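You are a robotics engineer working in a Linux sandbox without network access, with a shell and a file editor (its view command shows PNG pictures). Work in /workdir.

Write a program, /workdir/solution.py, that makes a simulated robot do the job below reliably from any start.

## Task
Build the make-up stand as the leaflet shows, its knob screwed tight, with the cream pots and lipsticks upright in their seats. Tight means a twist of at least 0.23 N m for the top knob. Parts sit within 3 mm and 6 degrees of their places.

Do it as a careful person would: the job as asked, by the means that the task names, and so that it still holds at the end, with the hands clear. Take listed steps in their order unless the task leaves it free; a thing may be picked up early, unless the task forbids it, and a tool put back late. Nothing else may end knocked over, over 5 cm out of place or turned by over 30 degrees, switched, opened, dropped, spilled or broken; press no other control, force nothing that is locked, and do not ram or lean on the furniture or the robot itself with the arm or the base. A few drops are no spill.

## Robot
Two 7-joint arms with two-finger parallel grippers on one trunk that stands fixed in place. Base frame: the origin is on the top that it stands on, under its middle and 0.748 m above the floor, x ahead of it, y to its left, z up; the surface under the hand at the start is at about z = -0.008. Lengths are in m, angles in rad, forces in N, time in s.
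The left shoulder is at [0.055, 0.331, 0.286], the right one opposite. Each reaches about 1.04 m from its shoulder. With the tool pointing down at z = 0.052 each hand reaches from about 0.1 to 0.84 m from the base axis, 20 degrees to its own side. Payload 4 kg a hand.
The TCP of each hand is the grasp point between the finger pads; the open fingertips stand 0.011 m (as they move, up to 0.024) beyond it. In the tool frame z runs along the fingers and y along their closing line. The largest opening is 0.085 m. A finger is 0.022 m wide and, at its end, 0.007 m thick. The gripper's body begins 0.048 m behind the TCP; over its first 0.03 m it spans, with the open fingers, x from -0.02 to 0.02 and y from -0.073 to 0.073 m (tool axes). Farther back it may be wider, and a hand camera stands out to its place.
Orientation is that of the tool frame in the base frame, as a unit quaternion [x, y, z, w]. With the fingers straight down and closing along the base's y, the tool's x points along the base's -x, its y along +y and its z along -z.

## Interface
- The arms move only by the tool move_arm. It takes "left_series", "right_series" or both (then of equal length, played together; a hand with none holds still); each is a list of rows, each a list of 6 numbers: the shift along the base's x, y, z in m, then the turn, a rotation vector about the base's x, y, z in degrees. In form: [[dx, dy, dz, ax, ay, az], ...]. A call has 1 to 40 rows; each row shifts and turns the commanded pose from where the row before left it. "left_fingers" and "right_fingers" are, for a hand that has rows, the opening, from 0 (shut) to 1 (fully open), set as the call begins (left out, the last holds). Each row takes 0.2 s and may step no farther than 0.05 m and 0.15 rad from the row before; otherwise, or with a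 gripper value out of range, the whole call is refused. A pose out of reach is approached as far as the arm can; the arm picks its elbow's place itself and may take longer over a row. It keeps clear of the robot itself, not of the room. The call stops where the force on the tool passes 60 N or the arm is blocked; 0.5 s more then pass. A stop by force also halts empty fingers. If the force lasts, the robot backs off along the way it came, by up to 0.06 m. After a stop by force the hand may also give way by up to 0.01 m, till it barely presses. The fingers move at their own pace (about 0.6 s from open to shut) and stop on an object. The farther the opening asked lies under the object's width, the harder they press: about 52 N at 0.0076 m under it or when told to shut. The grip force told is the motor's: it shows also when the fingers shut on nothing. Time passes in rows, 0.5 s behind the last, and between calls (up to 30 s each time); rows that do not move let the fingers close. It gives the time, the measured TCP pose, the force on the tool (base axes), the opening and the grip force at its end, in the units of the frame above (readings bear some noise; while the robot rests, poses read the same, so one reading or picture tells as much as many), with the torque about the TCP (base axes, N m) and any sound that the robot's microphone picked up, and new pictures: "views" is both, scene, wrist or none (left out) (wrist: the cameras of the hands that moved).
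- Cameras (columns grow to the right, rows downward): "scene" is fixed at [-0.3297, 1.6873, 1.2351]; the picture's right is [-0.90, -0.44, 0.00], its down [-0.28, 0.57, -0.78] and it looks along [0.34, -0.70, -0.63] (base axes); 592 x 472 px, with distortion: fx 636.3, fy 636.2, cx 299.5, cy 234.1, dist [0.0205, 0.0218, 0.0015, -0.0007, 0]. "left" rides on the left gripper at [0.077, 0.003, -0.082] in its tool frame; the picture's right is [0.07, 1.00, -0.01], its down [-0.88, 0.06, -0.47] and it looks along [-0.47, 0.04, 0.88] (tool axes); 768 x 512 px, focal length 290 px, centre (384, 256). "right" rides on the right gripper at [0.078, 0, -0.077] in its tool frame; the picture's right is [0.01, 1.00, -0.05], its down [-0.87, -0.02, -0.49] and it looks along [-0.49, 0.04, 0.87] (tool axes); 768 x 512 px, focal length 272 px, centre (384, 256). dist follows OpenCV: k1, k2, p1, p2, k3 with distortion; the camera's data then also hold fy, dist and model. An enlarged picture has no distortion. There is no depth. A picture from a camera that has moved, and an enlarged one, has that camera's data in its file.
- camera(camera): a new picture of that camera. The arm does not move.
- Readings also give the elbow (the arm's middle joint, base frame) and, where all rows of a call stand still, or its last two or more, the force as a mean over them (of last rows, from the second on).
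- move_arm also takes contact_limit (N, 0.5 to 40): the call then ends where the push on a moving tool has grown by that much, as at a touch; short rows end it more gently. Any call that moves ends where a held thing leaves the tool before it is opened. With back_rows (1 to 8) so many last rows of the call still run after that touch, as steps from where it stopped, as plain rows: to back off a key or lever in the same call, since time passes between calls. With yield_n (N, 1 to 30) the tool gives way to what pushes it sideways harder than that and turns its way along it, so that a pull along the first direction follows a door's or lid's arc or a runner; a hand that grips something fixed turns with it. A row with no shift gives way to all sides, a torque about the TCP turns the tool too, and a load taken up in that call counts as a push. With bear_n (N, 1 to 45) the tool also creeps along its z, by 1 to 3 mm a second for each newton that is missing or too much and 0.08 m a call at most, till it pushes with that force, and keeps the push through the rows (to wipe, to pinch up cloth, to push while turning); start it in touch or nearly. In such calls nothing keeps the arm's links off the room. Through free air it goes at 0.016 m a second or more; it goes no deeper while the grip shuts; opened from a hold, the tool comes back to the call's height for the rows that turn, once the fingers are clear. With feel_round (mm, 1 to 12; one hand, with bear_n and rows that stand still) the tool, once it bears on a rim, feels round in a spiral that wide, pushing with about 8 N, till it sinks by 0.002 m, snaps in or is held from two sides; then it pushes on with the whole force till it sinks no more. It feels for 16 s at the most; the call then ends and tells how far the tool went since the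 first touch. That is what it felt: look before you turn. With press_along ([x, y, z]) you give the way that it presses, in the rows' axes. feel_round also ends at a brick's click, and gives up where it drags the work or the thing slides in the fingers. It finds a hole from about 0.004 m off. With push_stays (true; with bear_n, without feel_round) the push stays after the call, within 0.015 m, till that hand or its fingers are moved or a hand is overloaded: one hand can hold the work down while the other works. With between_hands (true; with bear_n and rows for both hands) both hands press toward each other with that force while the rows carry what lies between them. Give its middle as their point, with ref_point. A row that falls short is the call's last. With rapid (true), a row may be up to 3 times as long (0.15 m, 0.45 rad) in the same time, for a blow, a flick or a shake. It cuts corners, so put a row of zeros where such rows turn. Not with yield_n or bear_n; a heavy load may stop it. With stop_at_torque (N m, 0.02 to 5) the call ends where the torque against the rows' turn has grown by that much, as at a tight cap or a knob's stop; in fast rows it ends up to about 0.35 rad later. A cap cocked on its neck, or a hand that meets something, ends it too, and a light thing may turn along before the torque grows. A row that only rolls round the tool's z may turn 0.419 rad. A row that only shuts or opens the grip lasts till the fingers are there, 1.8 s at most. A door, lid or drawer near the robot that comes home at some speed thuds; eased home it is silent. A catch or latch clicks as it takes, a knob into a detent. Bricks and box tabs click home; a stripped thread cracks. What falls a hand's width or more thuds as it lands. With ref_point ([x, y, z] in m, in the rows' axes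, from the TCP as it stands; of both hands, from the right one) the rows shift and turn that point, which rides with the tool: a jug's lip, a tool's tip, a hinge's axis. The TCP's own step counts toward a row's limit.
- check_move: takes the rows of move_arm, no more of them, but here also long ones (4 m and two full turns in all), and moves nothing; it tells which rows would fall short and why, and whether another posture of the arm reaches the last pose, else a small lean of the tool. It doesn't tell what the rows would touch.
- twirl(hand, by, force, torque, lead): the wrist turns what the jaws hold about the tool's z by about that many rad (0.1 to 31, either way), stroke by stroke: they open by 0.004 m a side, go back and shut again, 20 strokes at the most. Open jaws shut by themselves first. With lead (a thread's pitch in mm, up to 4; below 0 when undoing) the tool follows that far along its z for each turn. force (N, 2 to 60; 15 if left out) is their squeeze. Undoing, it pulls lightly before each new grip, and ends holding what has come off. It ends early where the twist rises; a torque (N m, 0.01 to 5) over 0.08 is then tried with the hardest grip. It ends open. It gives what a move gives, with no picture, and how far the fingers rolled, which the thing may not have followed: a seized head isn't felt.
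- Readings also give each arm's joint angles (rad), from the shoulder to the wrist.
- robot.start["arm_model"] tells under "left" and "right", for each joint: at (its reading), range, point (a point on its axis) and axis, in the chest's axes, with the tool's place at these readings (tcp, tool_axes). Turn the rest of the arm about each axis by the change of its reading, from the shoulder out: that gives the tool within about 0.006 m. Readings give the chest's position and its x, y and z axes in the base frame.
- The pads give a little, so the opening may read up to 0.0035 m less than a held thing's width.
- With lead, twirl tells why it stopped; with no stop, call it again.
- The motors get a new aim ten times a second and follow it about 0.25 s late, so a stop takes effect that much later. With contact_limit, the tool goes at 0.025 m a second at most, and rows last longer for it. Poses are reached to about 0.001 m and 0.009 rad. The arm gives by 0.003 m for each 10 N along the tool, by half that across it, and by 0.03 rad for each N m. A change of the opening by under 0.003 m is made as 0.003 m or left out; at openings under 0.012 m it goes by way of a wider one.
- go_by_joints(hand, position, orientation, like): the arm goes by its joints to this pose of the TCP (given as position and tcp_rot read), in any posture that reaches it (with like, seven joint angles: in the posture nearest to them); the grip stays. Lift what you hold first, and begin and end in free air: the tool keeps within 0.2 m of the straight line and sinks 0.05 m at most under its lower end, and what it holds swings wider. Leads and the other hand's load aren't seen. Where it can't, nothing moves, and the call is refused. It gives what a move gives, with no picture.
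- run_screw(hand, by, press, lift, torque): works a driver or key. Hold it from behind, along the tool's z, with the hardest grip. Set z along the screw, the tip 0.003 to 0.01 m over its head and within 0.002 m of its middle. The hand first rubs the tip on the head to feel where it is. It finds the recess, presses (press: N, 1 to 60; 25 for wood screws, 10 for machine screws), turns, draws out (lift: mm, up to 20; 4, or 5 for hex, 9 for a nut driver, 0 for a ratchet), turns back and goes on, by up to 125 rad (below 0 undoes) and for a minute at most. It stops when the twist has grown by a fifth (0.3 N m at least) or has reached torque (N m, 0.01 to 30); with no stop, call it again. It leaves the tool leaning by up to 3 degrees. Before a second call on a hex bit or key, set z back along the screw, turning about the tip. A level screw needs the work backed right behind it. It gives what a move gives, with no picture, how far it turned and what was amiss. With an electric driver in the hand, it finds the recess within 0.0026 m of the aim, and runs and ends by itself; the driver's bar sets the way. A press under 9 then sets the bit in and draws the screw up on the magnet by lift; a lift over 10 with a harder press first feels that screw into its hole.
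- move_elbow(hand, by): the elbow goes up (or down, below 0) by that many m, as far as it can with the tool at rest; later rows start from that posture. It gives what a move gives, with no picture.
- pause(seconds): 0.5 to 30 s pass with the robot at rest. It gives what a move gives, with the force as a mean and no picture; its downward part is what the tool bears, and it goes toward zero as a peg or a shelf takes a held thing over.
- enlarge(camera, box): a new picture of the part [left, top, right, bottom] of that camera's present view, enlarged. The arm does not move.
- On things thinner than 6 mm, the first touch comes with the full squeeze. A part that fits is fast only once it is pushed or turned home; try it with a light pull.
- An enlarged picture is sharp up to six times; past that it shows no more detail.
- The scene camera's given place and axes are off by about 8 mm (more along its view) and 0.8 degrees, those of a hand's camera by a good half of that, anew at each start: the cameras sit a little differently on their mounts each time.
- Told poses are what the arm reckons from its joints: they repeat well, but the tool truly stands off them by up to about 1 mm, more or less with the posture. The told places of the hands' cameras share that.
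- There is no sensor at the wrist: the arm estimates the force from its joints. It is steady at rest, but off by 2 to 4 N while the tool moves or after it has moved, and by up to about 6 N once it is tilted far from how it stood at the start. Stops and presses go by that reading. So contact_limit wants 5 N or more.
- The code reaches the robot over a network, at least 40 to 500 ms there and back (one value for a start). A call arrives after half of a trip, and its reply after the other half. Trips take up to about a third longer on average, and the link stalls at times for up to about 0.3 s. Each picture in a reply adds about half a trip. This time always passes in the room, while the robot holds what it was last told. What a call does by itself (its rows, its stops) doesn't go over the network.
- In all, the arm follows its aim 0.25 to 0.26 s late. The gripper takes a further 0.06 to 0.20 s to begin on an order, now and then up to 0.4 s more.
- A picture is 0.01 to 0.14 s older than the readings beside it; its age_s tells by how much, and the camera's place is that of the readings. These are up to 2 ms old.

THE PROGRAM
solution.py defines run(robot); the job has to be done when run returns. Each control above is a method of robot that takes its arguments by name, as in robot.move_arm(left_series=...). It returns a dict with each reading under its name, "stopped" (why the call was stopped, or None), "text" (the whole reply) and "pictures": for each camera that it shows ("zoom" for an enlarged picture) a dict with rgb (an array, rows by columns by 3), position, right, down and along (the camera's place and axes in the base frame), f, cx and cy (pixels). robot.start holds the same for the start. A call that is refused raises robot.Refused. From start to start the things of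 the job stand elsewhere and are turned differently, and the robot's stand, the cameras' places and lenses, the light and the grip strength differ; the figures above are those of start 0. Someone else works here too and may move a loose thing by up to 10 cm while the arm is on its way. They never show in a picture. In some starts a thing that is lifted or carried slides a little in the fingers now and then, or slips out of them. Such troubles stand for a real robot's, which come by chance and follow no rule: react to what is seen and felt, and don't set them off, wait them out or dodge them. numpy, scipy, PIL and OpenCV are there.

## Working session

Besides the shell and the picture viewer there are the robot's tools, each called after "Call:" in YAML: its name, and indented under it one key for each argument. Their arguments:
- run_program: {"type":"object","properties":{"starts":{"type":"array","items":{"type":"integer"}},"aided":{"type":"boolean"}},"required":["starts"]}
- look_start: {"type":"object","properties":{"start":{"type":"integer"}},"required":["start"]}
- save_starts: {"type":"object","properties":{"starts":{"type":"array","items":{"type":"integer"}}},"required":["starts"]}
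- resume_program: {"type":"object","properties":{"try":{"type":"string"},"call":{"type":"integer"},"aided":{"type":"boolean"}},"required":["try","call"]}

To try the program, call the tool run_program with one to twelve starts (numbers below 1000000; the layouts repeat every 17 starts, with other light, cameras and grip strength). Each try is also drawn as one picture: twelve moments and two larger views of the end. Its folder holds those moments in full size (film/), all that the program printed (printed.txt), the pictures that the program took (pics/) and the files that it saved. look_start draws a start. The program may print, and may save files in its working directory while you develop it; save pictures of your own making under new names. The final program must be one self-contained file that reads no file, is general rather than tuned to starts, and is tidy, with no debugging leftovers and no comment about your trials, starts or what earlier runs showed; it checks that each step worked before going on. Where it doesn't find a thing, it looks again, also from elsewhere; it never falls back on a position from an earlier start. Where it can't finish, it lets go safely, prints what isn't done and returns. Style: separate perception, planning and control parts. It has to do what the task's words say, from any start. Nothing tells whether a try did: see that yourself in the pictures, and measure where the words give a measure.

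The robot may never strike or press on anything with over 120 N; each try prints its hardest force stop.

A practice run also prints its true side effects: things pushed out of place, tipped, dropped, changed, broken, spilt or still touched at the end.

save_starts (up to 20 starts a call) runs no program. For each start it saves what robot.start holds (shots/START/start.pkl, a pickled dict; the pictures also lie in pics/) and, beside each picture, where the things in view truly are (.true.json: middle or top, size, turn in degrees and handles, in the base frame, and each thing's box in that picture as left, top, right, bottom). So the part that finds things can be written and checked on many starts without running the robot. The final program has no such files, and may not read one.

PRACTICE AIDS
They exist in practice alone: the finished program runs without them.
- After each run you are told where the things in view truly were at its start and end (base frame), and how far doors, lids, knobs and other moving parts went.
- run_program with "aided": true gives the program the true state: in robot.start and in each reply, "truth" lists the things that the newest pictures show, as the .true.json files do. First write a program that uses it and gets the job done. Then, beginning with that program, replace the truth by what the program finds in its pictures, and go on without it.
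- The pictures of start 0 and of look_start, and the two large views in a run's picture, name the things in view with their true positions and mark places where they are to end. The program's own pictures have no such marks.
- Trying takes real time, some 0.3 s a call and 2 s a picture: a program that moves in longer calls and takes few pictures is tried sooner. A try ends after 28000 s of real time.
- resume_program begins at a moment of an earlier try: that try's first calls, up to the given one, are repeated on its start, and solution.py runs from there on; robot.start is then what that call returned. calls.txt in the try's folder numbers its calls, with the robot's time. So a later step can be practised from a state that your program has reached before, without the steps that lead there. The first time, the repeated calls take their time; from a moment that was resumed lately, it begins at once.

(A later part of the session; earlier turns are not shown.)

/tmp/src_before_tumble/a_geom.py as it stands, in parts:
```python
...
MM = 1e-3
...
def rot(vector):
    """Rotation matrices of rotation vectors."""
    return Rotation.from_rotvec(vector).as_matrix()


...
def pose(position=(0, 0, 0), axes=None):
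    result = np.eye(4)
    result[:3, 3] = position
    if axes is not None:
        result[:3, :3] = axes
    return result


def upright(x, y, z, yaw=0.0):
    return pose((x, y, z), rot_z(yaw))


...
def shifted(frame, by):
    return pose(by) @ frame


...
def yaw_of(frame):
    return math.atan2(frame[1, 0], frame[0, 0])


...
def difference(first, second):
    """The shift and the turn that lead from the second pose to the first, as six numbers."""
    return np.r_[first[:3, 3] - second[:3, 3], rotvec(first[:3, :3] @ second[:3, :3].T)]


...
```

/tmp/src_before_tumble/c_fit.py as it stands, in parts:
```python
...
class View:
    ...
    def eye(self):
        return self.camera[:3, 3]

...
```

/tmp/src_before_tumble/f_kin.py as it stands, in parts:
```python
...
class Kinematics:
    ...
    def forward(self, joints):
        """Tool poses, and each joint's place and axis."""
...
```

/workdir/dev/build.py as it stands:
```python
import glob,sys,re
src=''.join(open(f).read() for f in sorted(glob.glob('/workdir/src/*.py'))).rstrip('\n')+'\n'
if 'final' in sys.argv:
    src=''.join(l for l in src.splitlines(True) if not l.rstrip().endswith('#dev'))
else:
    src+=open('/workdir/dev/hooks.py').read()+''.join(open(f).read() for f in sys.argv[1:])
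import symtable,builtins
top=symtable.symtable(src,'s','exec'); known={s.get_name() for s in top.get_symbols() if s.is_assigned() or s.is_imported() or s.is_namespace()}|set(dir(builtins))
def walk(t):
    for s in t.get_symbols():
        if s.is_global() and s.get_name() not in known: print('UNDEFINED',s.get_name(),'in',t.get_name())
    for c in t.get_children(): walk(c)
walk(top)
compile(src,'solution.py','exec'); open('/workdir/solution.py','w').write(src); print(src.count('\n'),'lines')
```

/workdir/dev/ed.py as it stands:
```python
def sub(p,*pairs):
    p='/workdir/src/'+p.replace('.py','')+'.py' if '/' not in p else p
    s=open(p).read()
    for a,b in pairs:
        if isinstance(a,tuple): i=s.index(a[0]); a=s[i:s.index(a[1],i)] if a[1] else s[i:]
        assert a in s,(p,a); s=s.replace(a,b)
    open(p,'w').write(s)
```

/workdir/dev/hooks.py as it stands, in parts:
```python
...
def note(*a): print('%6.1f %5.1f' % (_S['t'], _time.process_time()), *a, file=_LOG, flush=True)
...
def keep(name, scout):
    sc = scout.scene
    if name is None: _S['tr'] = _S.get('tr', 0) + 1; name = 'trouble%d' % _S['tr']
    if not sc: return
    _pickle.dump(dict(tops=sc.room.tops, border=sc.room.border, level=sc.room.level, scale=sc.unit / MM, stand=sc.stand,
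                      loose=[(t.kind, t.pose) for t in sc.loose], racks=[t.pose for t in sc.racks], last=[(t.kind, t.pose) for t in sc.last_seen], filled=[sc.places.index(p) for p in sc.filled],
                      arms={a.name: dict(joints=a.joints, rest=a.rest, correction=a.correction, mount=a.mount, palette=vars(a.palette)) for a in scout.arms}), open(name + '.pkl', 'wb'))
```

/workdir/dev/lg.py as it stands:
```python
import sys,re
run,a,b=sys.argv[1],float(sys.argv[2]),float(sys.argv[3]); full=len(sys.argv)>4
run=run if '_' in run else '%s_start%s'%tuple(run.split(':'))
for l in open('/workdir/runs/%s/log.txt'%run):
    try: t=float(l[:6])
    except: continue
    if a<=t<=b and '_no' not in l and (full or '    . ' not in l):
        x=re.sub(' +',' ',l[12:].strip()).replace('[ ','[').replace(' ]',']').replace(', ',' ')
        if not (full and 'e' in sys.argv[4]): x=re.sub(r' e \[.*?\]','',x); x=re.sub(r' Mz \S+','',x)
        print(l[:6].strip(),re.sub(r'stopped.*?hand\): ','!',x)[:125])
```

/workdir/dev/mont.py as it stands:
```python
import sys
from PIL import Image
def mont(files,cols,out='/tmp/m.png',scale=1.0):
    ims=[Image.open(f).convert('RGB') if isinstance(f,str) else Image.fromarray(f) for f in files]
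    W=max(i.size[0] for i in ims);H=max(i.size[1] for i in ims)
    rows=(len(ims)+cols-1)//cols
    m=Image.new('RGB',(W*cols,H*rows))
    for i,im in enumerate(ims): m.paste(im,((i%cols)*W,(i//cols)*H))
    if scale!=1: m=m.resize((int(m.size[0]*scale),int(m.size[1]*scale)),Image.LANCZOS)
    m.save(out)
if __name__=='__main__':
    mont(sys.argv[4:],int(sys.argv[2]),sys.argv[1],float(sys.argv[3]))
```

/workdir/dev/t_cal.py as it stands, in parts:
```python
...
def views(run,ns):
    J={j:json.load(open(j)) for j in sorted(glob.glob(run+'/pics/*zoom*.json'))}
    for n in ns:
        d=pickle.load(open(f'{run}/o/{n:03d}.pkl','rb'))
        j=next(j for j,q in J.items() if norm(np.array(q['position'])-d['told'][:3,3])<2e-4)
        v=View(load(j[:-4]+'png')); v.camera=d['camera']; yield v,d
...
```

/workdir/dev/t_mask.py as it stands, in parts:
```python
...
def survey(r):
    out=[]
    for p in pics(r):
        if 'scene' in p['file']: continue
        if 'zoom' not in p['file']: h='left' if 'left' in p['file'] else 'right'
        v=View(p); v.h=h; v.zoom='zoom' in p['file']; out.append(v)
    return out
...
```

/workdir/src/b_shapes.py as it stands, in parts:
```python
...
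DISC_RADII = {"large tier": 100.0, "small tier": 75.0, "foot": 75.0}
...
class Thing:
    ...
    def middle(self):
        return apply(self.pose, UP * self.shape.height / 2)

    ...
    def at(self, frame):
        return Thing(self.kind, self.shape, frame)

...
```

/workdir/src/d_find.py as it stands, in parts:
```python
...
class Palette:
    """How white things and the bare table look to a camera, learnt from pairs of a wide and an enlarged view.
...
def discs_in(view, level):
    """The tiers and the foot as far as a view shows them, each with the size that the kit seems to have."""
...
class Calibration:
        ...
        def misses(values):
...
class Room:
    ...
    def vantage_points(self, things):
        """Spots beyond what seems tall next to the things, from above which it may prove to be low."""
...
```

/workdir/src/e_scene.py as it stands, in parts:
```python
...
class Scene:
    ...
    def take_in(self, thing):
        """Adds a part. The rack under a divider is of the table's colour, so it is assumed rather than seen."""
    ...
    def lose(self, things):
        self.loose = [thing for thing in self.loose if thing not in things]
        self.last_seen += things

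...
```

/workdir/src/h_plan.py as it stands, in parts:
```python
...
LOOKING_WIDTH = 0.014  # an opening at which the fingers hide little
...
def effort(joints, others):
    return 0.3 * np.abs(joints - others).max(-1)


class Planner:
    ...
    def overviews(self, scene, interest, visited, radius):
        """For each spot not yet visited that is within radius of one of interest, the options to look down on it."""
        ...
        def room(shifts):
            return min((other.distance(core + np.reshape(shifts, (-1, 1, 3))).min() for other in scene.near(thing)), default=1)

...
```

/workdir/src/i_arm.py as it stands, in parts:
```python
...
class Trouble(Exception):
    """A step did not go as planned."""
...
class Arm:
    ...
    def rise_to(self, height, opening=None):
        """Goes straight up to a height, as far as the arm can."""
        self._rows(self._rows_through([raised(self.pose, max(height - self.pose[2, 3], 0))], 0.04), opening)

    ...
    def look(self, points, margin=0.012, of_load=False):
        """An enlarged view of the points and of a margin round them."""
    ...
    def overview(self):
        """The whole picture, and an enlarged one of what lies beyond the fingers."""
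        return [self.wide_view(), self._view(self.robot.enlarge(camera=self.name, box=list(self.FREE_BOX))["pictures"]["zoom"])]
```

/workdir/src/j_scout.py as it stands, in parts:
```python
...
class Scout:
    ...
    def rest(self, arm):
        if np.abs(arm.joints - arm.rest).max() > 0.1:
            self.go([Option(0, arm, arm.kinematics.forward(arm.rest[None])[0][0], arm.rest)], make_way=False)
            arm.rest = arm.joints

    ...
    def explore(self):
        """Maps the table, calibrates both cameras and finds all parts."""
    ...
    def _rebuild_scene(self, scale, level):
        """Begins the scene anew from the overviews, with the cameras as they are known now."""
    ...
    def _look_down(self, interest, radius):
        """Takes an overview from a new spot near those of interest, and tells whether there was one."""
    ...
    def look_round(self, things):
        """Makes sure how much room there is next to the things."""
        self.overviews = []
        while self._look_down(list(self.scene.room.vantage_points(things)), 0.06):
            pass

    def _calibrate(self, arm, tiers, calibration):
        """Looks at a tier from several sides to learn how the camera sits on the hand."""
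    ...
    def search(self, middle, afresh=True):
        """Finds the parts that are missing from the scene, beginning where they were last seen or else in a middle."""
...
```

```bash
cd /workdir && cat dev/ed.py && cat > dev/tmp.py <<'EOF'
from ed import sub
sub('d_find',
(('class Calibration:','    @property\n    def level'),'''class Calibration:
    """How the cameras sit on the hands, the kit's size and the table's height, from views of tiers at rest.

    It allows for small offsets in the readings of the joints.
    """

    NOISE = np.repeat([0.3 * MM, 0.002], 3)

    def __init__(self, scale):
        self.scale, self.corrections, self.targets, self.sightings, self.misses = scale, {}, {}, {}, {}

    def begin(self, hand, tier):
        self.corrections[hand], self.targets[hand], self.sightings[hand] = np.eye(4), tier.pose, []

    def add(self, hand, view, frame, screws):
        """Takes in the pose at which a view shows the hand's tier, with the screws of the arm's joints, and solves anew."""
        seen = inverse(view.camera) @ frame
        self.sightings[hand].append((view.told, screws[:6], seen[:3, 3] / self.scale, seen[:3, :3]))
        start = [np.r_[target[:3, 3], yaw_of(target), np.zeros(12)] for target in self.targets.values()]
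        self._adopt(least_squares(self._adopt, np.r_[self.scale, np.ravel(start)], loss="soft_l1", f_scale=2, x_scale=1e-3, ftol=1e-4).x)

    def _adopt(self, values):
        """Takes on values for the unknowns, and returns how badly they agree with what is seen and what is likely."""
        self.scale, costs = values[0], [(values[0] - 1) / 0.1]
        for hand, row in zip(self.targets, values[1:].reshape(-1, 16)):
            self.targets[hand], self.corrections[hand], errors = upright(*row[:4]), stepped(row[4:10]), []
            for told, screws, place, axes in self.sightings[hand]:
                camera = stepped(row[10:] @ screws) @ told
                errors += [difference(camera @ self.corrections[hand] @ pose(place * self.scale, axes), self.targets[hand]) / self.NOISE]
                costs += [(camera - told)[:3, 3] / 0.002]
            self.misses[hand] = np.sqrt(np.mean(np.square(errors)))
            costs += [*errors, row[2] / 0.01, row[4:] / 0.006]
        return np.hstack(costs)

'''))
sub('a_geom',('def inverse(frame):','''def stepped(step):
    """The pose that a shift and a turn lead to, given as six numbers."""
    return pose(step[:3], rot(step[3:]))


def inverse(frame):'''))
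sub('f_kin',('    def follow(self','''    def screws(self, joints):
        """For each joint at a posture, the shift and the turn about the origin that it gives to what it carries."""
        _, points, axes = (value[0] for value in self.forward(joints[None]))
        return np.c_[np.cross(points, axes), axes]

    def follow(self'''))
sub('j_scout',
('''        self.overviews = []  # (arm, view) since the present search began
''','''        self.overviews = []  # (arm, view), for the present or next search
        self.middle = np.mean([arm.pose[:3, 3] for arm in self.arms], axis=0)
'''),
(('    def explore(self):','    def _rebuild_scene'),'''    def explore(self):
        """Maps the table and calibrates both cameras."""
        self.overviews = []
        if not self.scene:
            for arm in self.arms:
                arm.rise_to(0.44, LOOKING_WIDTH)
            self.overviews = [(arm, view) for arm in self.arms for view in arm.overview()]
            self._rebuild_scene(1.0, -0.005)
        discs, done = {}, 0
        while True:
            for _, view in self.overviews[done:]:
                discs.update({disc.kind: (disc, scale) for disc, scale in discs_in(view, self.scene.room.level)
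                              if view.enlarged or disc.kind not in discs})
            done = len(self.overviews)
            note("discs", [(kind, disc.pose[:3, 3], scale) for kind, (disc, scale) in discs.items()])  #dev
            if len(discs) == len(DISC_RADII) or not self._look_down([self.middle], 0.7):
                break
        self.scene.lose([disc for disc in self.scene.loose if disc.kind in discs])
        for disc, _ in discs.values():
            self.scene.take_in(disc)
        tiers = [disc for disc, _ in discs.values() if "tier" in disc.kind]
        if not tiers:
            raise Trouble("the tiers are nowhere to be seen")
        calibration = Calibration(np.median([scale for _, scale in discs.values()]))
        for arm in sorted(self.arms, key=lambda arm: -effort(arm.joints, arm.rest)):
            self._calibrate(arm, tiers, calibration)
        self._rebuild_scene(calibration.scale, calibration.level)

'''),
('''            arm.palette = Palette(list(zip(views[::2], views[1::2])), level)
''','''            arm.palette = Palette(list(zip(views[::2], views[1::2])), level) if views else arm.palette
'''),
('''        self.overviews = []
        while self._look_down(list(self.scene.room.vantage_points(things)), 0.06):
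            pass
''','''        with contextlib.suppress(Trouble):
            while self._look_down(list(self.scene.room.vantage_points(things)), 0.06):
                pass
        self.overviews = []
'''),
('calibration.add(arm.name, view, fit.pose)','calibration.add(arm.name, view, fit.pose, screws)'),
('def took_in(view):','def took_in(view, screws):'),
('''                view = arm.look(tier.at(calibration.targets[arm.name]).corners, 0.02)
                doubtful += [] if took_in(view) else [view]
        for view in doubtful:
            took_in(view)
        good = sum(sighting[0] == arm.name for sighting in calibration.sightings)
''','''                sight = arm.look(tier.at(calibration.targets[arm.name]).corners, 0.02), arm.kinematics.screws(arm.joints)
                doubtful += [] if took_in(*sight) else [sight]
        for sight in doubtful:
            took_in(*sight)
        good = len(calibration.sightings[arm.name])
'''),
('''    def search(self, middle, afresh=True):
        """Finds the parts that are missing from the scene, beginning where they were last seen or else in a middle."""
        scene = self.scene
        if afresh:
            self.overviews = []
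''','''    def search(self):
        """Finds the parts that are missing from the scene, beginning where they were last seen."""
        scene = self.scene
'''),
('or [middle]','or [self.middle]'),
('(10 if afresh else 30)','(10 if last_seen else 30)'),
('''for q, t in survey.sightings if t is thing])  #dev
        self.overviews = []
''','''for q, t in survey.sightings if t is thing])  #dev
        self.overviews = []
        if not last_seen:
            self.look_round(scene.loose)
        keep("scene", self) if not last_seen else None  #dev
'''))
sub('l_job',('''            keep("scene", handler)  #dev
''',''),('handler.search(scene.stand[:3, 3])','handler.search()'))
sub('c_fit',('frame = pose(middle + step[:3], rot(step[3:])) @ shifted(frame, -middle)','frame = shifted(stepped(step) @ shifted(frame, -middle), middle)'))
EOF
cd dev && python tmp.py && cd .. && python dev/build.py dev/x_job.py && grep -n TROUBLE runs/030_start2[017]/log.txt runs/030_start19/log.txt | cut -c1-170
```

```text
def sub(p,*pairs):
    p='/workdir/src/'+p.replace('.py','')+'.py' if '/' not in p else p
    s=open(p).read()
    for a,b in pairs:
        if isinstance(a,tuple): i=s.index(a[0]); a=s[i:s.index(a[1],i)] if a[1] else s[i:]
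        assert a in s,(p,a); s=s.replace(a,b)
    open(p,'w').write(s)
2733 lines
runs/030_start20/log.txt:271: 470.7  59.9 TROUBLE the long divider slipped out of the fingers
runs/030_start20/log.txt:292: 519.2  69.3 TROUBLE the right arm did not get where it was sent: stopped in row 14 (right hand): the force on the tool passed its limit at 6
runs/030_start20/log.txt:463: 768.1  80.7 TROUBLE the sleeve slipped out of the fingers
runs/030_start20/log.txt:533: 880.7  87.7 TROUBLE the right arm did not get where it was sent: out of reach
runs/030_start20/log.txt:536: 882.5  87.8 TROUBLE the right arm did not get where it was sent: out of reach
runs/030_start20/log.txt:627:1008.0  94.7 TROUBLE the short divider slipped out of the fingers
runs/030_start20/log.txt:686:1097.4 101.0 TROUBLE the short divider slipped out of the fingers
runs/030_start20/log.txt:774:1266.5 116.6 TROUBLE a short divider is no longer where it was
runs/030_start20/log.txt:834:1384.7 126.5 TROUBLE the short divider slipped out of the fingers
runs/030_start20/log.txt:1087:1917.3 173.8 TROUBLE no arm can get to where it is needed
runs/030_start20/log.txt:1105:1944.8 176.7 TROUBLE no arm can get to where it is needed
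runs/030_start20/log.txt:1133:1990.8 178.6 TROUBLE the short divider slipped out of the fingers
runs/030_start21/log.txt:402: 506.1  75.7 TROUBLE the sleeve slipped out of the fingers
runs/030_start21/log.txt:488: 619.2  86.1 TROUBLE the small tier slipped out of the fingers
runs/030_start21/log.txt:493: 625.0  87.2 TROUBLE the stand is not to be seen
runs/030_start21/log.txt:497: 630.5  88.4 TROUBLE the stand is not to be seen
runs/030_start21/log.txt:501: 636.1  89.5 TROUBLE the stand is not to be seen
runs/030_start21/log.txt:505: 641.7  90.6 TROUBLE the stand is not to be seen
runs/030_start21/log.txt:509: 647.2  91.7 TROUBLE the stand is not to be seen
runs/030_start21/log.txt:513: 652.8  92.9 TROUBLE the stand is not to be seen
runs/030_start21/log.txt:517: 658.4  94.0 TROUBLE the stand is not to be seen
runs/030_start27/log.txt:204: 414.3 115.1 TROUBLE the long divider slipped out of the fingers
runs/030_start27/log.txt:458: 745.3 133.0 TROUBLE the sleeve slipped out of the fingers
runs/030_start27/log.txt:580: 916.6 146.9 TROUBLE the short divider slipped out of the fingers
runs/030_start27/log.txt:628: 981.8 152.3 TROUBLE a short divider is no longer where it was
runs/030_start27/log.txt:657:1022.7 154.6 TROUBLE the short divider slipped out of the fingers
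runs/030_start27/log.txt:723:1127.0 168.0 TROUBLE the short divider slipped out of the fingers
runs/030_start27/log.txt:744:1172.0 177.8 TROUBLE the left arm did not get where it was sent: out of reach
runs/030_start27/log.txt:859:1294.0 183.1 TROUBLE the short divider does not go into its place
runs/030_start27/log.txt:1088:1607.7 205.9 TROUBLE the knob slipped out of the fingers
runs/030_start27/log.txt:1181:2161.3 609.0 TROUBLE a knob is nowhere to be seen
runs/030_start27/log.txt:1227:2309.5 650.1 TROUBLE the knob is no longer where it was
runs/030_start27/log.txt:1330:3025.3 1156.5 TROUBLE a knob is nowhere to be seen
runs/030_start27/log.txt:1432:3615.3 1574.9 TROUBLE no hand has room to move the knob
runs/030_start27/log.txt:1433:3615.3 1583.5 TROUBLE no hand has room to move the knob
runs/030_start27/log.txt:1434:3615.3 1592.0 TROUBLE no hand has room to move the knob
runs/030_start19/log.txt:247: 350.8  72.6 TROUBLE the long divider slipped out of the fingers
runs/030_start19/log.txt:512: 669.7  90.1 TROUBLE the sleeve slipped out of the fingers
runs/030_start19/log.txt:566: 754.1  97.1 TROUBLE the sleeve slipped out of the fingers
runs/030_start19/log.txt:651: 842.9 106.3 TROUBLE the short divider slipped out of the fingers
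runs/030_start19/log.txt:716: 916.6 115.4 TROUBLE the short divider slipped out of the fingers
```

```bash
cd /workdir && for r in runs/02[3-9]_* runs/030_*; do [ -f $r/log.txt ] && grep -h -B3 "TROUBLE.*slipped" $r/log.txt | awk -v r=$r '/DROPPING/{d=1} /TROUBLE/{if(!d)print r,$1,$5,$6,prev; d=0} {prev=substr($0,14,50)}'; done; python dev/lg.py 030:20 455 525 fe | cut -c1-220
```

```text
runs/024_start203 900.7 short divider    . l [305.8 202.3  82.9] e [-0.3 -0.1 -0. ] F [-
runs/024_start203 990.6 short divider    . l [365.4 272.1 193.6] e [ -41.6 -171.2  -63.8
runs/024_start204 509.2 long divider    . l [264.5 729.6 160.9] e [ 0.3 -0.5 -5.1] F [0
runs/024_start205 344.0 pot slipped    . r [ 521.5 -358.8   38.8] e [-0.3  0.3  1.9] F
runs/024_start205 918.7 pot slipped    . l [268.8 -78.9  62. ] e [ 0.3 -0.5  0.6] F [1
runs/026_start215 526.4 short divider    . r [310.6 228.2  77.9] e [ 0.1 -0.3  0.2] F [0
runs/026_start215 556.5 short divider    . r [286.8 131.3 211.5] e [ 41.1 145.5 -40.5] F
runs/026_start219 232.8 long divider    . r [337.1 155.  166.4] e [-0.1 -0.1 -0.3] F [-
runs/027_start2 396.0 long divider    . l [221.4 576.2  96.1] e [0.1 0.2 0.5] F [3.1,
runs/028_start3 486.6 long divider    . r [180.4 220.5 153.1] e [  0.2  -0.6 -23.3] F
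runs/030_start19 350.8 long divider    . l [224.3 576.1  95.8] e [ 0.2 -0.4 -0. ] F [-
runs/030_start19 754.1 sleeve slipped    . r [292.7 270.6 255.4] e [ 22.1 149.8 -33.9] F
runs/030_start20 470.7 long divider    . r [296.  247.5  88.7] e [ 0.1 -0.7  0.8] F [1
runs/030_start20 1990.8 short divider    . l [ 390.8 -179.7   77.9] e [0.1 0.6 0.1] F [0
runs/030_start21 619.2 small tier    . r [327.1 -22.  241.5] e [13.5 -6.5  1.3] F [0
runs/030_start27 414.3 long divider    . l [ 140.9 -173.    89. ] e [0.4 0.1 0.9] F [-
455.7 . r [295.3 248.8 238.4] e [-0.7 0.5 -0.8] F [1.7 0.0 -0.4] w 13.7 g 0.1 Mz 0.14
457.2 . r [296.7 248.3 120.5] e [-0. 0.5 0.5] F [1.3 0.6 0.6] w 13.7 g 0.1 Mz -0.05
459.4 . r [310.9 189.4 120.3] e [-0.7 -0.3 0.7] F [0.7 1.4 -0.1] w 13.7 g 0.1 Mz -0.01
461.5 . r [296.9 248.5 119.8] e [-0.5 -0.1 0.] F [1.5 -0.4 0.4] w 13.7 g 0.1 Mz 0.17
461.5 FIT 047 find long divider q 0.92 w 0.46 n 737 [0.2 -0.5 -1.1 -0.2 -0.2 0.1]
464.1 . r [296.6 247.9 77.8] e [-0. -0.2 0.3] F [1.5 1.4 0.4] w 13.7 g 0.0 Mz 0.06
464.1 FIT 048 find long divider q 0.88 w 0.87 n 345 [-0.1 -0.2 0. -0.1 -0. -0.]
465.9 . r [296.1 247.5 70.5] e [0.1 -0.4 0.2] F [2.2 0.1 -1.0] w 13.7 g 0.0 Mz 0.09
467.8 . r [296.1 248.3 47.9] e [0.2 0.1 -0.] F [1.7 0.5 1.1] w 13.7 g 0.0 Mz 0.17
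469.1 . r [296.1 248.3 48.2] e [0.2 0.1 0.3] F [1.4 0.5 1.2] w 4.5 g 29.2 Mz 0.18
470.7 . r [296. 247.5 88.7] e [0.1 -0.7 0.8] F [1.4 0.6 -0.5] w 0.0 g 26.9 Mz -0.09 !the held thing left the tool; the commanded
470.7 TROUBLE the long divider slipped out of the fingers
472.1 . r [295.9 247.5 88.3] e [-0.1 0. -0.4] F [1.5 0.5 -0.8] w 10.1 g 0.0 Mz -0.09
474.4 . r [296.4 247.9 208.1] e [0.4 0.4 -0.6] F [1.5 0.7 0.1] w 10.1 g 0.1 Mz -0.06
478.1 . r [198.9 65.9 380.3] e [0.1 0.1 0.] F [1.4 1.1 -1.1] w 10.1 g 0.0 Mz -0.24
479.5 . r [198.9 65.7 380.3] e [0.1 -0.1 0.] F [1.5 1.0 -1.0] w 14.0 g 0.1 Mz -0.24
482.7 . r [198.8 65.7 239.8] e [-0. -0.1 -0.5] F [0.8 1.5 0.8] w 14.0 g 0.0 Mz -0.12
482.7 FIT 049 stand large tier q 0.88 w 0.84 n 1964 [-0. -0. -0.7 -0.1 -0.1 -0.1]
482.7 FIT 050 stand post q 0.81 w 0.69 n 130 [-0. -0.5 0. -0. 0. 0.]
482.7 search 0 {'long divider': 1} 0 0
489.6 . r [243.5 224.5 338.8] e [-0.1 0.7 -0.7] F [-0.3 -0.7 -1.0] w 14.0 g 0.0 Mz -0.16
489.6 search 2 {'long divider': 1} 0 0
496.9 . r [226.4 294. 340.1] e [0.2 0.4 0.6] F [1.0 -0.5 0.0] w 14.0 g 0.1 Mz -0.10
496.9 search 4 {} 0 0
496.9 found long divider [0.281 0.241 0.019] yaw -166 tilt 169.7 [np.float64(0.75)]
496.9 PICK right long divider [0.281 0.241 0.019] cost 1.6 lean 150
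508.0 . r [274.3 234.3 240.7] e [0. 0.5 -0.1] F [1.7 0.3 0.4] w 14.0 g 0.0 Mz -0.30
509.5 . r [274. 233.9 120.7] e [-0.3 0.6 -0.2] F [1.6 -0.7 1.1] w 14.0 g 0.1 Mz -0.21
511.5 . r [288.4 175.7 110.1] e [-0.4 -0.4 -0.] F [0.4 1.8 0.3] w 14.0 g 0.1 Mz -0.42
513.5 . r [274. 234.6 120.2] e [-0.4 0.3 -0.5] F [0.1 0.0 0.3] w 14.0 g 0.1 Mz -0.42
513.5 FIT 051 find long divider q 0.98 w 0.97 n 681 [1.1 0.1 -0.5 43.5 -171.4 -31.5]
519.2 . r [269.1 239.8 108.4] e [-22.1 -0.6 72.2] F [0.9 0.7 1.7] w 14.0 g 0.0 Mz -0.37 !the force on the tool passed its limit at 
519.2 TROUBLE the right arm did not get where it was sent: !the force on the tool passed its limit at 67 N (the readings are from a
519.2 PICK right long divider [0.282 0.242 0.019] cost 1.0 lean 10
522.6 . r [269.4 240. 468.] e [0.3 0.2 -0.4] F [0.2 1.7 -0.5] w 14.0 g 0.0 Mz -0.46
524.5 . r [281.1 132.8 480.] e [-0.1 0.2 0.3] F [0.4 1.2 0.8] w 14.0 g 0.0 Mz -0.54
```

```bash
cd /workdir && python dev/lg.py 030:20 860 890 fe | cut -c1-250; echo; python dev/lg.py 030:27 1150 1180 fe | cut -c1-250; grep -n "" runs/030_start20/calls.txt | awk '$2>875 && $2<884' | cut -c1-300
```

```text
861.0 . r [404.6 -124.4 280.7] e [0.1 0.4 1.] F [0.9 0.2 -1.5] w 23.5 g 31.9 Mz -0.17
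863.8 . r [264.1 57.5 291.1] e [-0.2 0.6 0.4] F [2.0 0.6 -2.0] w 23.5 g 32.2 Mz -0.03
863.8 FIT 093 held sleeve q 0.76 w 0.31 n 189 [-0.2 0.9 -0.2 -0.4 0.1 0.5]
863.8 FIT 094 slid sleeve q 0.89 w 0.75 n 133 [9.8 -9.5 -6.7 -12.4 -12.5 0.1]
863.8 SLID
863.8 FIT 095 stand large tier q 0.68 w 0.62 n 1177 [0.3 0.1 -1.2 -0.1 -0. -1.4]
863.8 FIT 096 stand post q 0.38 w 0.04 n 170 [-0.4 -0.2 -0. -0. 0. 0.]
867.9 . r [266.8 54.3 277.4] e [0.1 0.2 -0.3] F [2.0 1.3 -0.7] w 23.5 g 32.5 Mz 0.16
869.0 . r [266.6 54.8 270.8] e [0.1 0.3 0.4] F [1.0 0.2 -0.6] w 23.5 g 31.8 Mz 0.14
872.7 . r [262.7 57.8 211.4] e [-3.7 3.4 75.5] F [1.0 0.5 -0.9] w 23.5 g 32.5 Mz 0.13 !the force on the tool changed by as much as
872.7 FIT 097 held sleeve q 0.71 w 0.66 n 134 [0.1 0.3 0.1 -0.1 0. 0.1]
872.7 DOWN sleeve 0 0 off [-4.6 4.2 74.3 0.5 0.5 0.4]
874.6 . r [262.3 57.5 219.7] e [-0.4 -0.3 0.3] F [0.5 0.7 -2.2] w 23.5 g 32.3 Mz 0.07
875.8 . r [264.2 56.6 217.] e [-2.6 2. 1.8] F [-2.6 3.2 2.2] w 23.5 g 31.9 Mz 0.17
877.7 . r [262. 58.7 206.] e [-7.1 6.4 71.6] F [0.0 1.8 -1.7] w 23.5 g 32.1 Mz 0.05 !the force on the tool changed by as much as
877.7 FIT 098 held sleeve q 0.68 w 0.67 n 134 [-0.4 0.1 0. -0. -0.1 0.]
877.7 DOWN sleeve 0 0 off [-5.9 6.6 69.1 1.3 0.5 0.5]
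879.5 . r [261.6 58.4 213.8] e [-0.4 -0.3 -0.2] F [0.7 0.0 -1.7] w 23.5 g 32.1 Mz -0.04
880.7 . r [263.2 57. 212.5] e [-4.9 3.2 2.1] F [-4.7 6.5 1.6] w 23.5 g 32.6 Mz -0.02
880.7 TROUBLE the right arm did not get where it was sent: out of reach
880.7 SET DOWN right sleeve [0.43 0.12 -0.008]
882.5 . r [267.8 53.3 289.9] e [-0.3 -0.5 -0.5] F [1.3 -0.1 -2.0] w 23.5 g 32.4 Mz -0.20
882.5 TROUBLE the right arm did not get where it was sent: out of reach
882.5 SET DOWN right sleeve [0.43 0.12 -0.008]
883.9 . r [267.8 53.4 329.9] e [-0.3 -0.4 -0.5] F [0.2 0.9 -2.4] w 23.5 g 32.3 Mz -0.08
886.7 . r [430. 111.6 315.9] e [0. 0.9 -0.1] F [0.0 -0.8 -0.5] w 23.5 g 32.6 Mz -0.22
889.2 . r [430.2 110. 156.2] e [0.2 0.3 0.2] F [2.2 0.2 -0.4] w 23.5 g 32.2 Mz -0.09
889.2 FIT 099 held sleeve q 0.78 w 0.77 n 134 [0.1 -0.2 -0.1 0.1 0.1 -0.1]
889.2 FIT 100 slid sleeve q 0.93 w 0.89 n 149 [-0.3 11.7 6.4 17.9 0. -0.]
889.2 SLID

1155.5 . l [459.6 -219. 357.2] e [-0.2 0.1 0.1] F [-2.7 1.0 -0.6] w 13.9 g 0.1 Mz 0.10
1158.6 . l [430.1 -331.2 379.5] e [0.3 0.4 -1.4] F [-2.5 -0.2 -2.0] w 13.9 g 0.3 Mz 0.34
1161.9 . l [357.5 -225.1 224.5] e [-0.3 -0.3 -0.4] F [-1.3 -0.4 0.3] w 13.9 g 0.0 Mz 0.09
1164.1 . l [359. -225.1 105.5] e [0.9 -0.7 0.1] F [-3.0 -1.8 -0.1] w 13.9 g 0.0 Mz 0.10
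1165.8 . l [393.6 -176.3 105.9] e [0.3 -0.5 0.8] F [-2.6 -1.7 -0.6] w 13.9 g 0.0 Mz 0.15
1167.3 . l [358.5 -225.3 104.5] e [-0.2 -0.7 -0.2] F [-3.8 -0.2 -0.6] w 13.9 g 0.1 Mz 0.05
1167.3 FIT 127 find short divider q 0.83 w 0.53 n 496 [4. -3.9 2.6 104.3 145.1 -1.1]
1172.0 . l [365.3 -229.2 78.5] e [-14. 11.1 52.] F [-3.8 0.0 1.1] w 13.9 g 0.0 Mz -0.02 left hand out of reach approached as far as 
1172.0 TROUBLE the left arm did not get where it was sent: out of reach
1172.0 PICK left short divider [0.37 -0.235 0.011] cost 1.7 lean 10
1176.1 . l [661.1 -245.2 370.5] e [-0.4 0.1 -0.1] F [-2.6 -0.9 -0.5] w 13.9 g 0.0 Mz -0.11
1178.9 . l [654.5 -227.3 812.] e [0.1 -0.1 -0.6] F [-2.4 1.1 -1.7] w 13.9 g 0.1 Mz -0.07
487:487 875.8 s move_arm
488:488 877.7 s move_arm
489:489 878.2 s enlarge
490:490 879.5 s move_arm
491:491 880.7 s move_arm
492:492 882.5 s move_arm
493:493 883.9 s move_arm
```

```bash
cd /workdir && python dev/lg.py 030:20 835 862 fe | cut -c1-200;  python dev/lg.py 030:20 889 905 fe | cut -c1-200; d=runs/030_start20/o; python dev/mont.py /tmp/m.png 4 0.6 $d/093* $d/094* $d/099* $d/100*
```

```text
835.9 . r [413.9 -133.7 59.6] e [-0.2 0.3 -0.2] F [1.1 0.2 -0.7] w 23.5 g 32.2 Mz 0.17
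837.0 . r [414.1 -133.7 51.2] e [0. 0.5 -0.2] F [1.4 0.1 -0.2] w 23.5 g 32.4 Mz 0.39
838.5 . r [413.8 -134.2 37.5] e [0. 0.2 1.1] F [0.7 -0.5 1.9] w 23.5 g 32.6 Mz 0.29
838.5 FIT 090 held sleeve q 1.00 w 0.99 n 251 [-0.1 0.2 -0.4 0.1 -0. -0.]
840.5 . r [413.4 -134.2 36.3] e [-0.4 0.2 -0.1] F [1.9 1.5 -0.8] w 31.6 g 0.1 Mz 0.51
842.1 . r [413.4 -134. 111.6] e [-0.4 0.4 0.4] F [1.0 0.3 -1.7] w 31.6 g 0.1 Mz 0.11
842.1 PICK right sleeve [0.4 -0.12 0.032] cost 1.4 lean 20
844.1 . r [413.4 -134.3 232.] e [-0.4 0.1 0.8] F [1.6 0.5 -2.6] w 31.6 g 0.0 Mz 0.11
846.7 . r [404.4 -123.7 229.1] e [0.3 0.6 -0.2] F [0.8 0.6 -1.0] w 31.6 g 0.1 Mz -0.16
848.1 . r [404.3 -124.4 149.5] e [0.5 0.6 -0.1] F [2.1 -0.8 -0.6] w 31.6 g 0.2 Mz -0.04
848.1 FIT 091 find sleeve q 1.00 w 1.00 n 242 [0. -0.3 0. 0. 0.1 0.]
851.7 . r [403.1 -124.6 108.8] e [-0.5 0.6 -0.1] F [1.0 0.4 -0.6] w 31.6 g 0.0 Mz 0.03
851.7 FIT 092 find sleeve q 0.99 w 0.98 n 247 [0.2 0.1 0. 0. -0. -0.]
853.7 . r [404.4 -124.7 101.6] e [-0.3 0.3 -0.3] F [0.9 0.1 -0.4] w 31.6 g 0.0 Mz 0.09
855.5 . r [404.1 -124. 79.4] e [-0.4 0.8 -0.3] F [1.5 0.6 0.7] w 31.6 g 0.1 Mz 0.12
856.9 . r [404.3 -124.1 79.7] e [-0.2 0.7 0.] F [1.3 0.7 0.8] w 23.5 g 32.0 Mz 0.12
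858.4 . r [404.9 -124.8 119.2] e [0.4 0. -0.5] F [1.4 1.5 -2.3] w 23.5 g 32.2 Mz -0.03
858.4 INSERT right sleeve 10
861.0 . r [404.6 -124.4 280.7] e [0.1 0.4 1.] F [0.9 0.2 -1.5] w 23.5 g 31.9 Mz -0.17
889.2 . r [430.2 110. 156.2] e [0.2 0.3 0.2] F [2.2 0.2 -0.4] w 23.5 g 32.2 Mz -0.09
889.2 FIT 099 held sleeve q 0.78 w 0.77 n 134 [0.1 -0.2 -0.1 0.1 0.1 -0.1]
889.2 FIT 100 slid sleeve q 0.93 w 0.89 n 149 [-0.3 11.7 6.4 17.9 0. -0.]
889.2 SLID
891.5 . r [430.8 114.9 106.3] e [0.7 0.6 0.8] F [0.0 0.5 0.3] w 23.5 g 32.3 Mz -0.12
892.7 . r [429.7 114.6 97.] e [0.1 0.6 0.] F [1.3 0.4 0.4] w 23.5 g 32.6 Mz 0.07
894.2 . r [430.7 114.3 82.7] e [0.5 0.3 -0.] F [0.2 0.7 0.2] w 23.5 g 31.9 Mz -0.08
894.2 FIT 101 held sleeve q 0.87 w 0.74 n 180 [0. 0.2 0.1 0.5 -0.2 0.]
894.2 FIT 102 slid sleeve q 0.87 w 0.71 n 182 [0.1 0.3 0.7 0.4 -0.1 -0.]
897.0 . r [430.7 114.4 82.9] e [0.5 0.4 0.2] F [0.1 0.5 0.4] w 31.6 g 0.0 Mz -0.07
898.3 . r [430.9 114.2 118.5] e [0.7 0.2 0.6] F [0.9 -0.9 0.4] w 31.6 g 0.1 Mz -0.27
898.3 PICK right sleeve [0.43 0.12 0.031] cost 1.3 lean 20
900.2 . r [430.7 114.5 238.2] e [0.5 0.5 0.3] F [0.2 1.2 -0.5] w 31.6 g 0.1 Mz -0.24
902.0 . r [430.5 114.2 228.6] e [0.3 0.6 0.1] F [0.7 -0.3 0.7] w 31.6 g 0.0 Mz -0.13
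903.5 . r [429.8 113.6 148.1] e [-0.2 0.6 -0.2] F [0.7 1.1 0.1] w 31.6 g 0.0 Mz -0.13
903.5 FIT 103 find sleeve q 0.99 w 0.98 n 239 [-0.2 0.8 -0.2 0.1 0. 0.]Traceback (most recent call last):
  File "/workdir/dev/mont.py", line 12, in <module>
    mont(sys.argv[4:],int(sys.argv[2]),sys.argv[1],float(sys.argv[3]))
    ~~~~^^^^^^^^^^^^^^^^^^^^^^^^^^^^^^^^^^^^^^^^^^^^^^^^^^^^^^^^^^^^^^
  File "/workdir/dev/mont.py", line 4, in mont
    ims=[Image.open(f).convert('RGB') if isinstance(f,str) else Image.fromarray(f) for f in files]
         ~~~~~~~~~~^^^
    raise UnidentifiedImageError(msg)
PIL.UnidentifiedImageError: cannot identify image file 'runs/030_start20/o/093.pkl'
```

View /tmp/m.png

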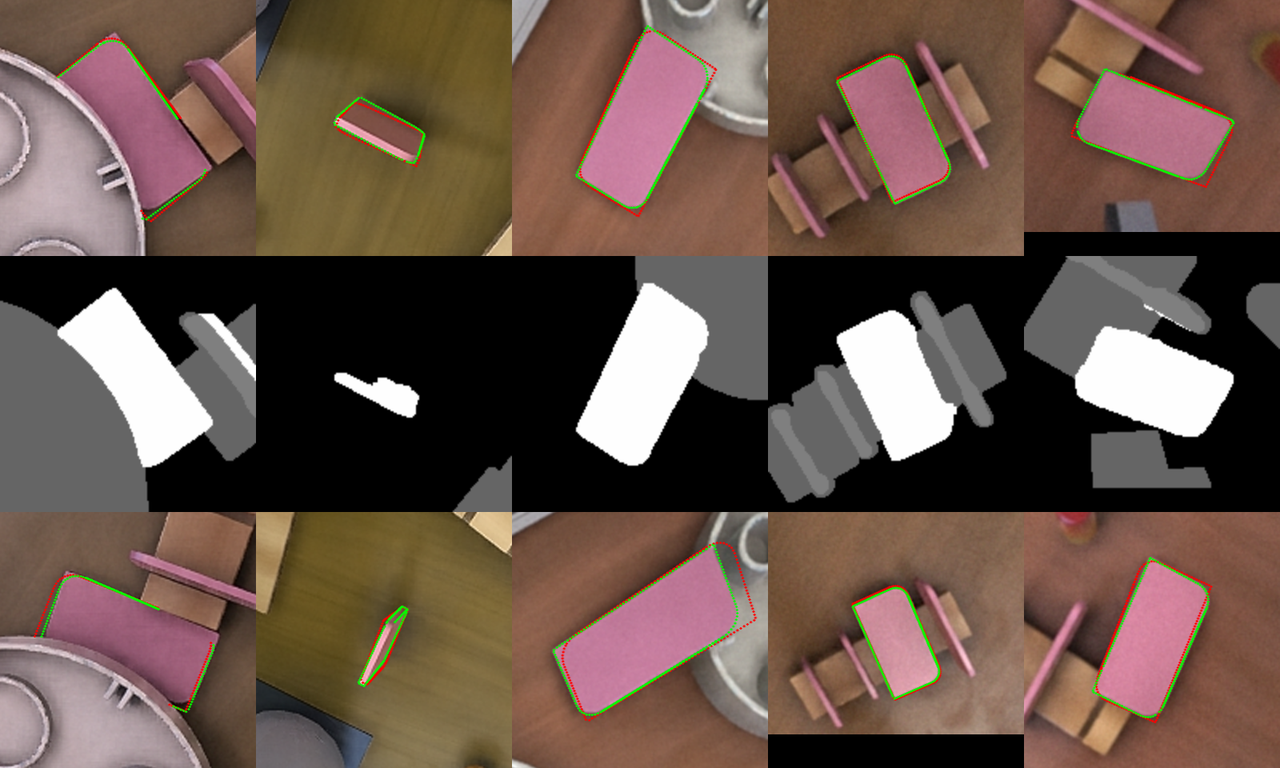

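```bash
cd /workdir && cat > dev/sh.py <<'EOF'
# python dev/sh.py 030:20 93 94 ... -> /tmp/m.png
import sys,glob
from mont import mont
a,b=sys.argv[1].split(':'); F=[f for n in sys.argv[2:] for f in glob.glob(f'/workdir/runs/{a}_start{b}/o/{int(n):03d}_*.jpg')]
mont(F,min(len(F),4),'/tmp/m.png',.5)
EOF
python dev/sh.py 030:20 93 94 95 96 99 100
```

```text
(no output)
```

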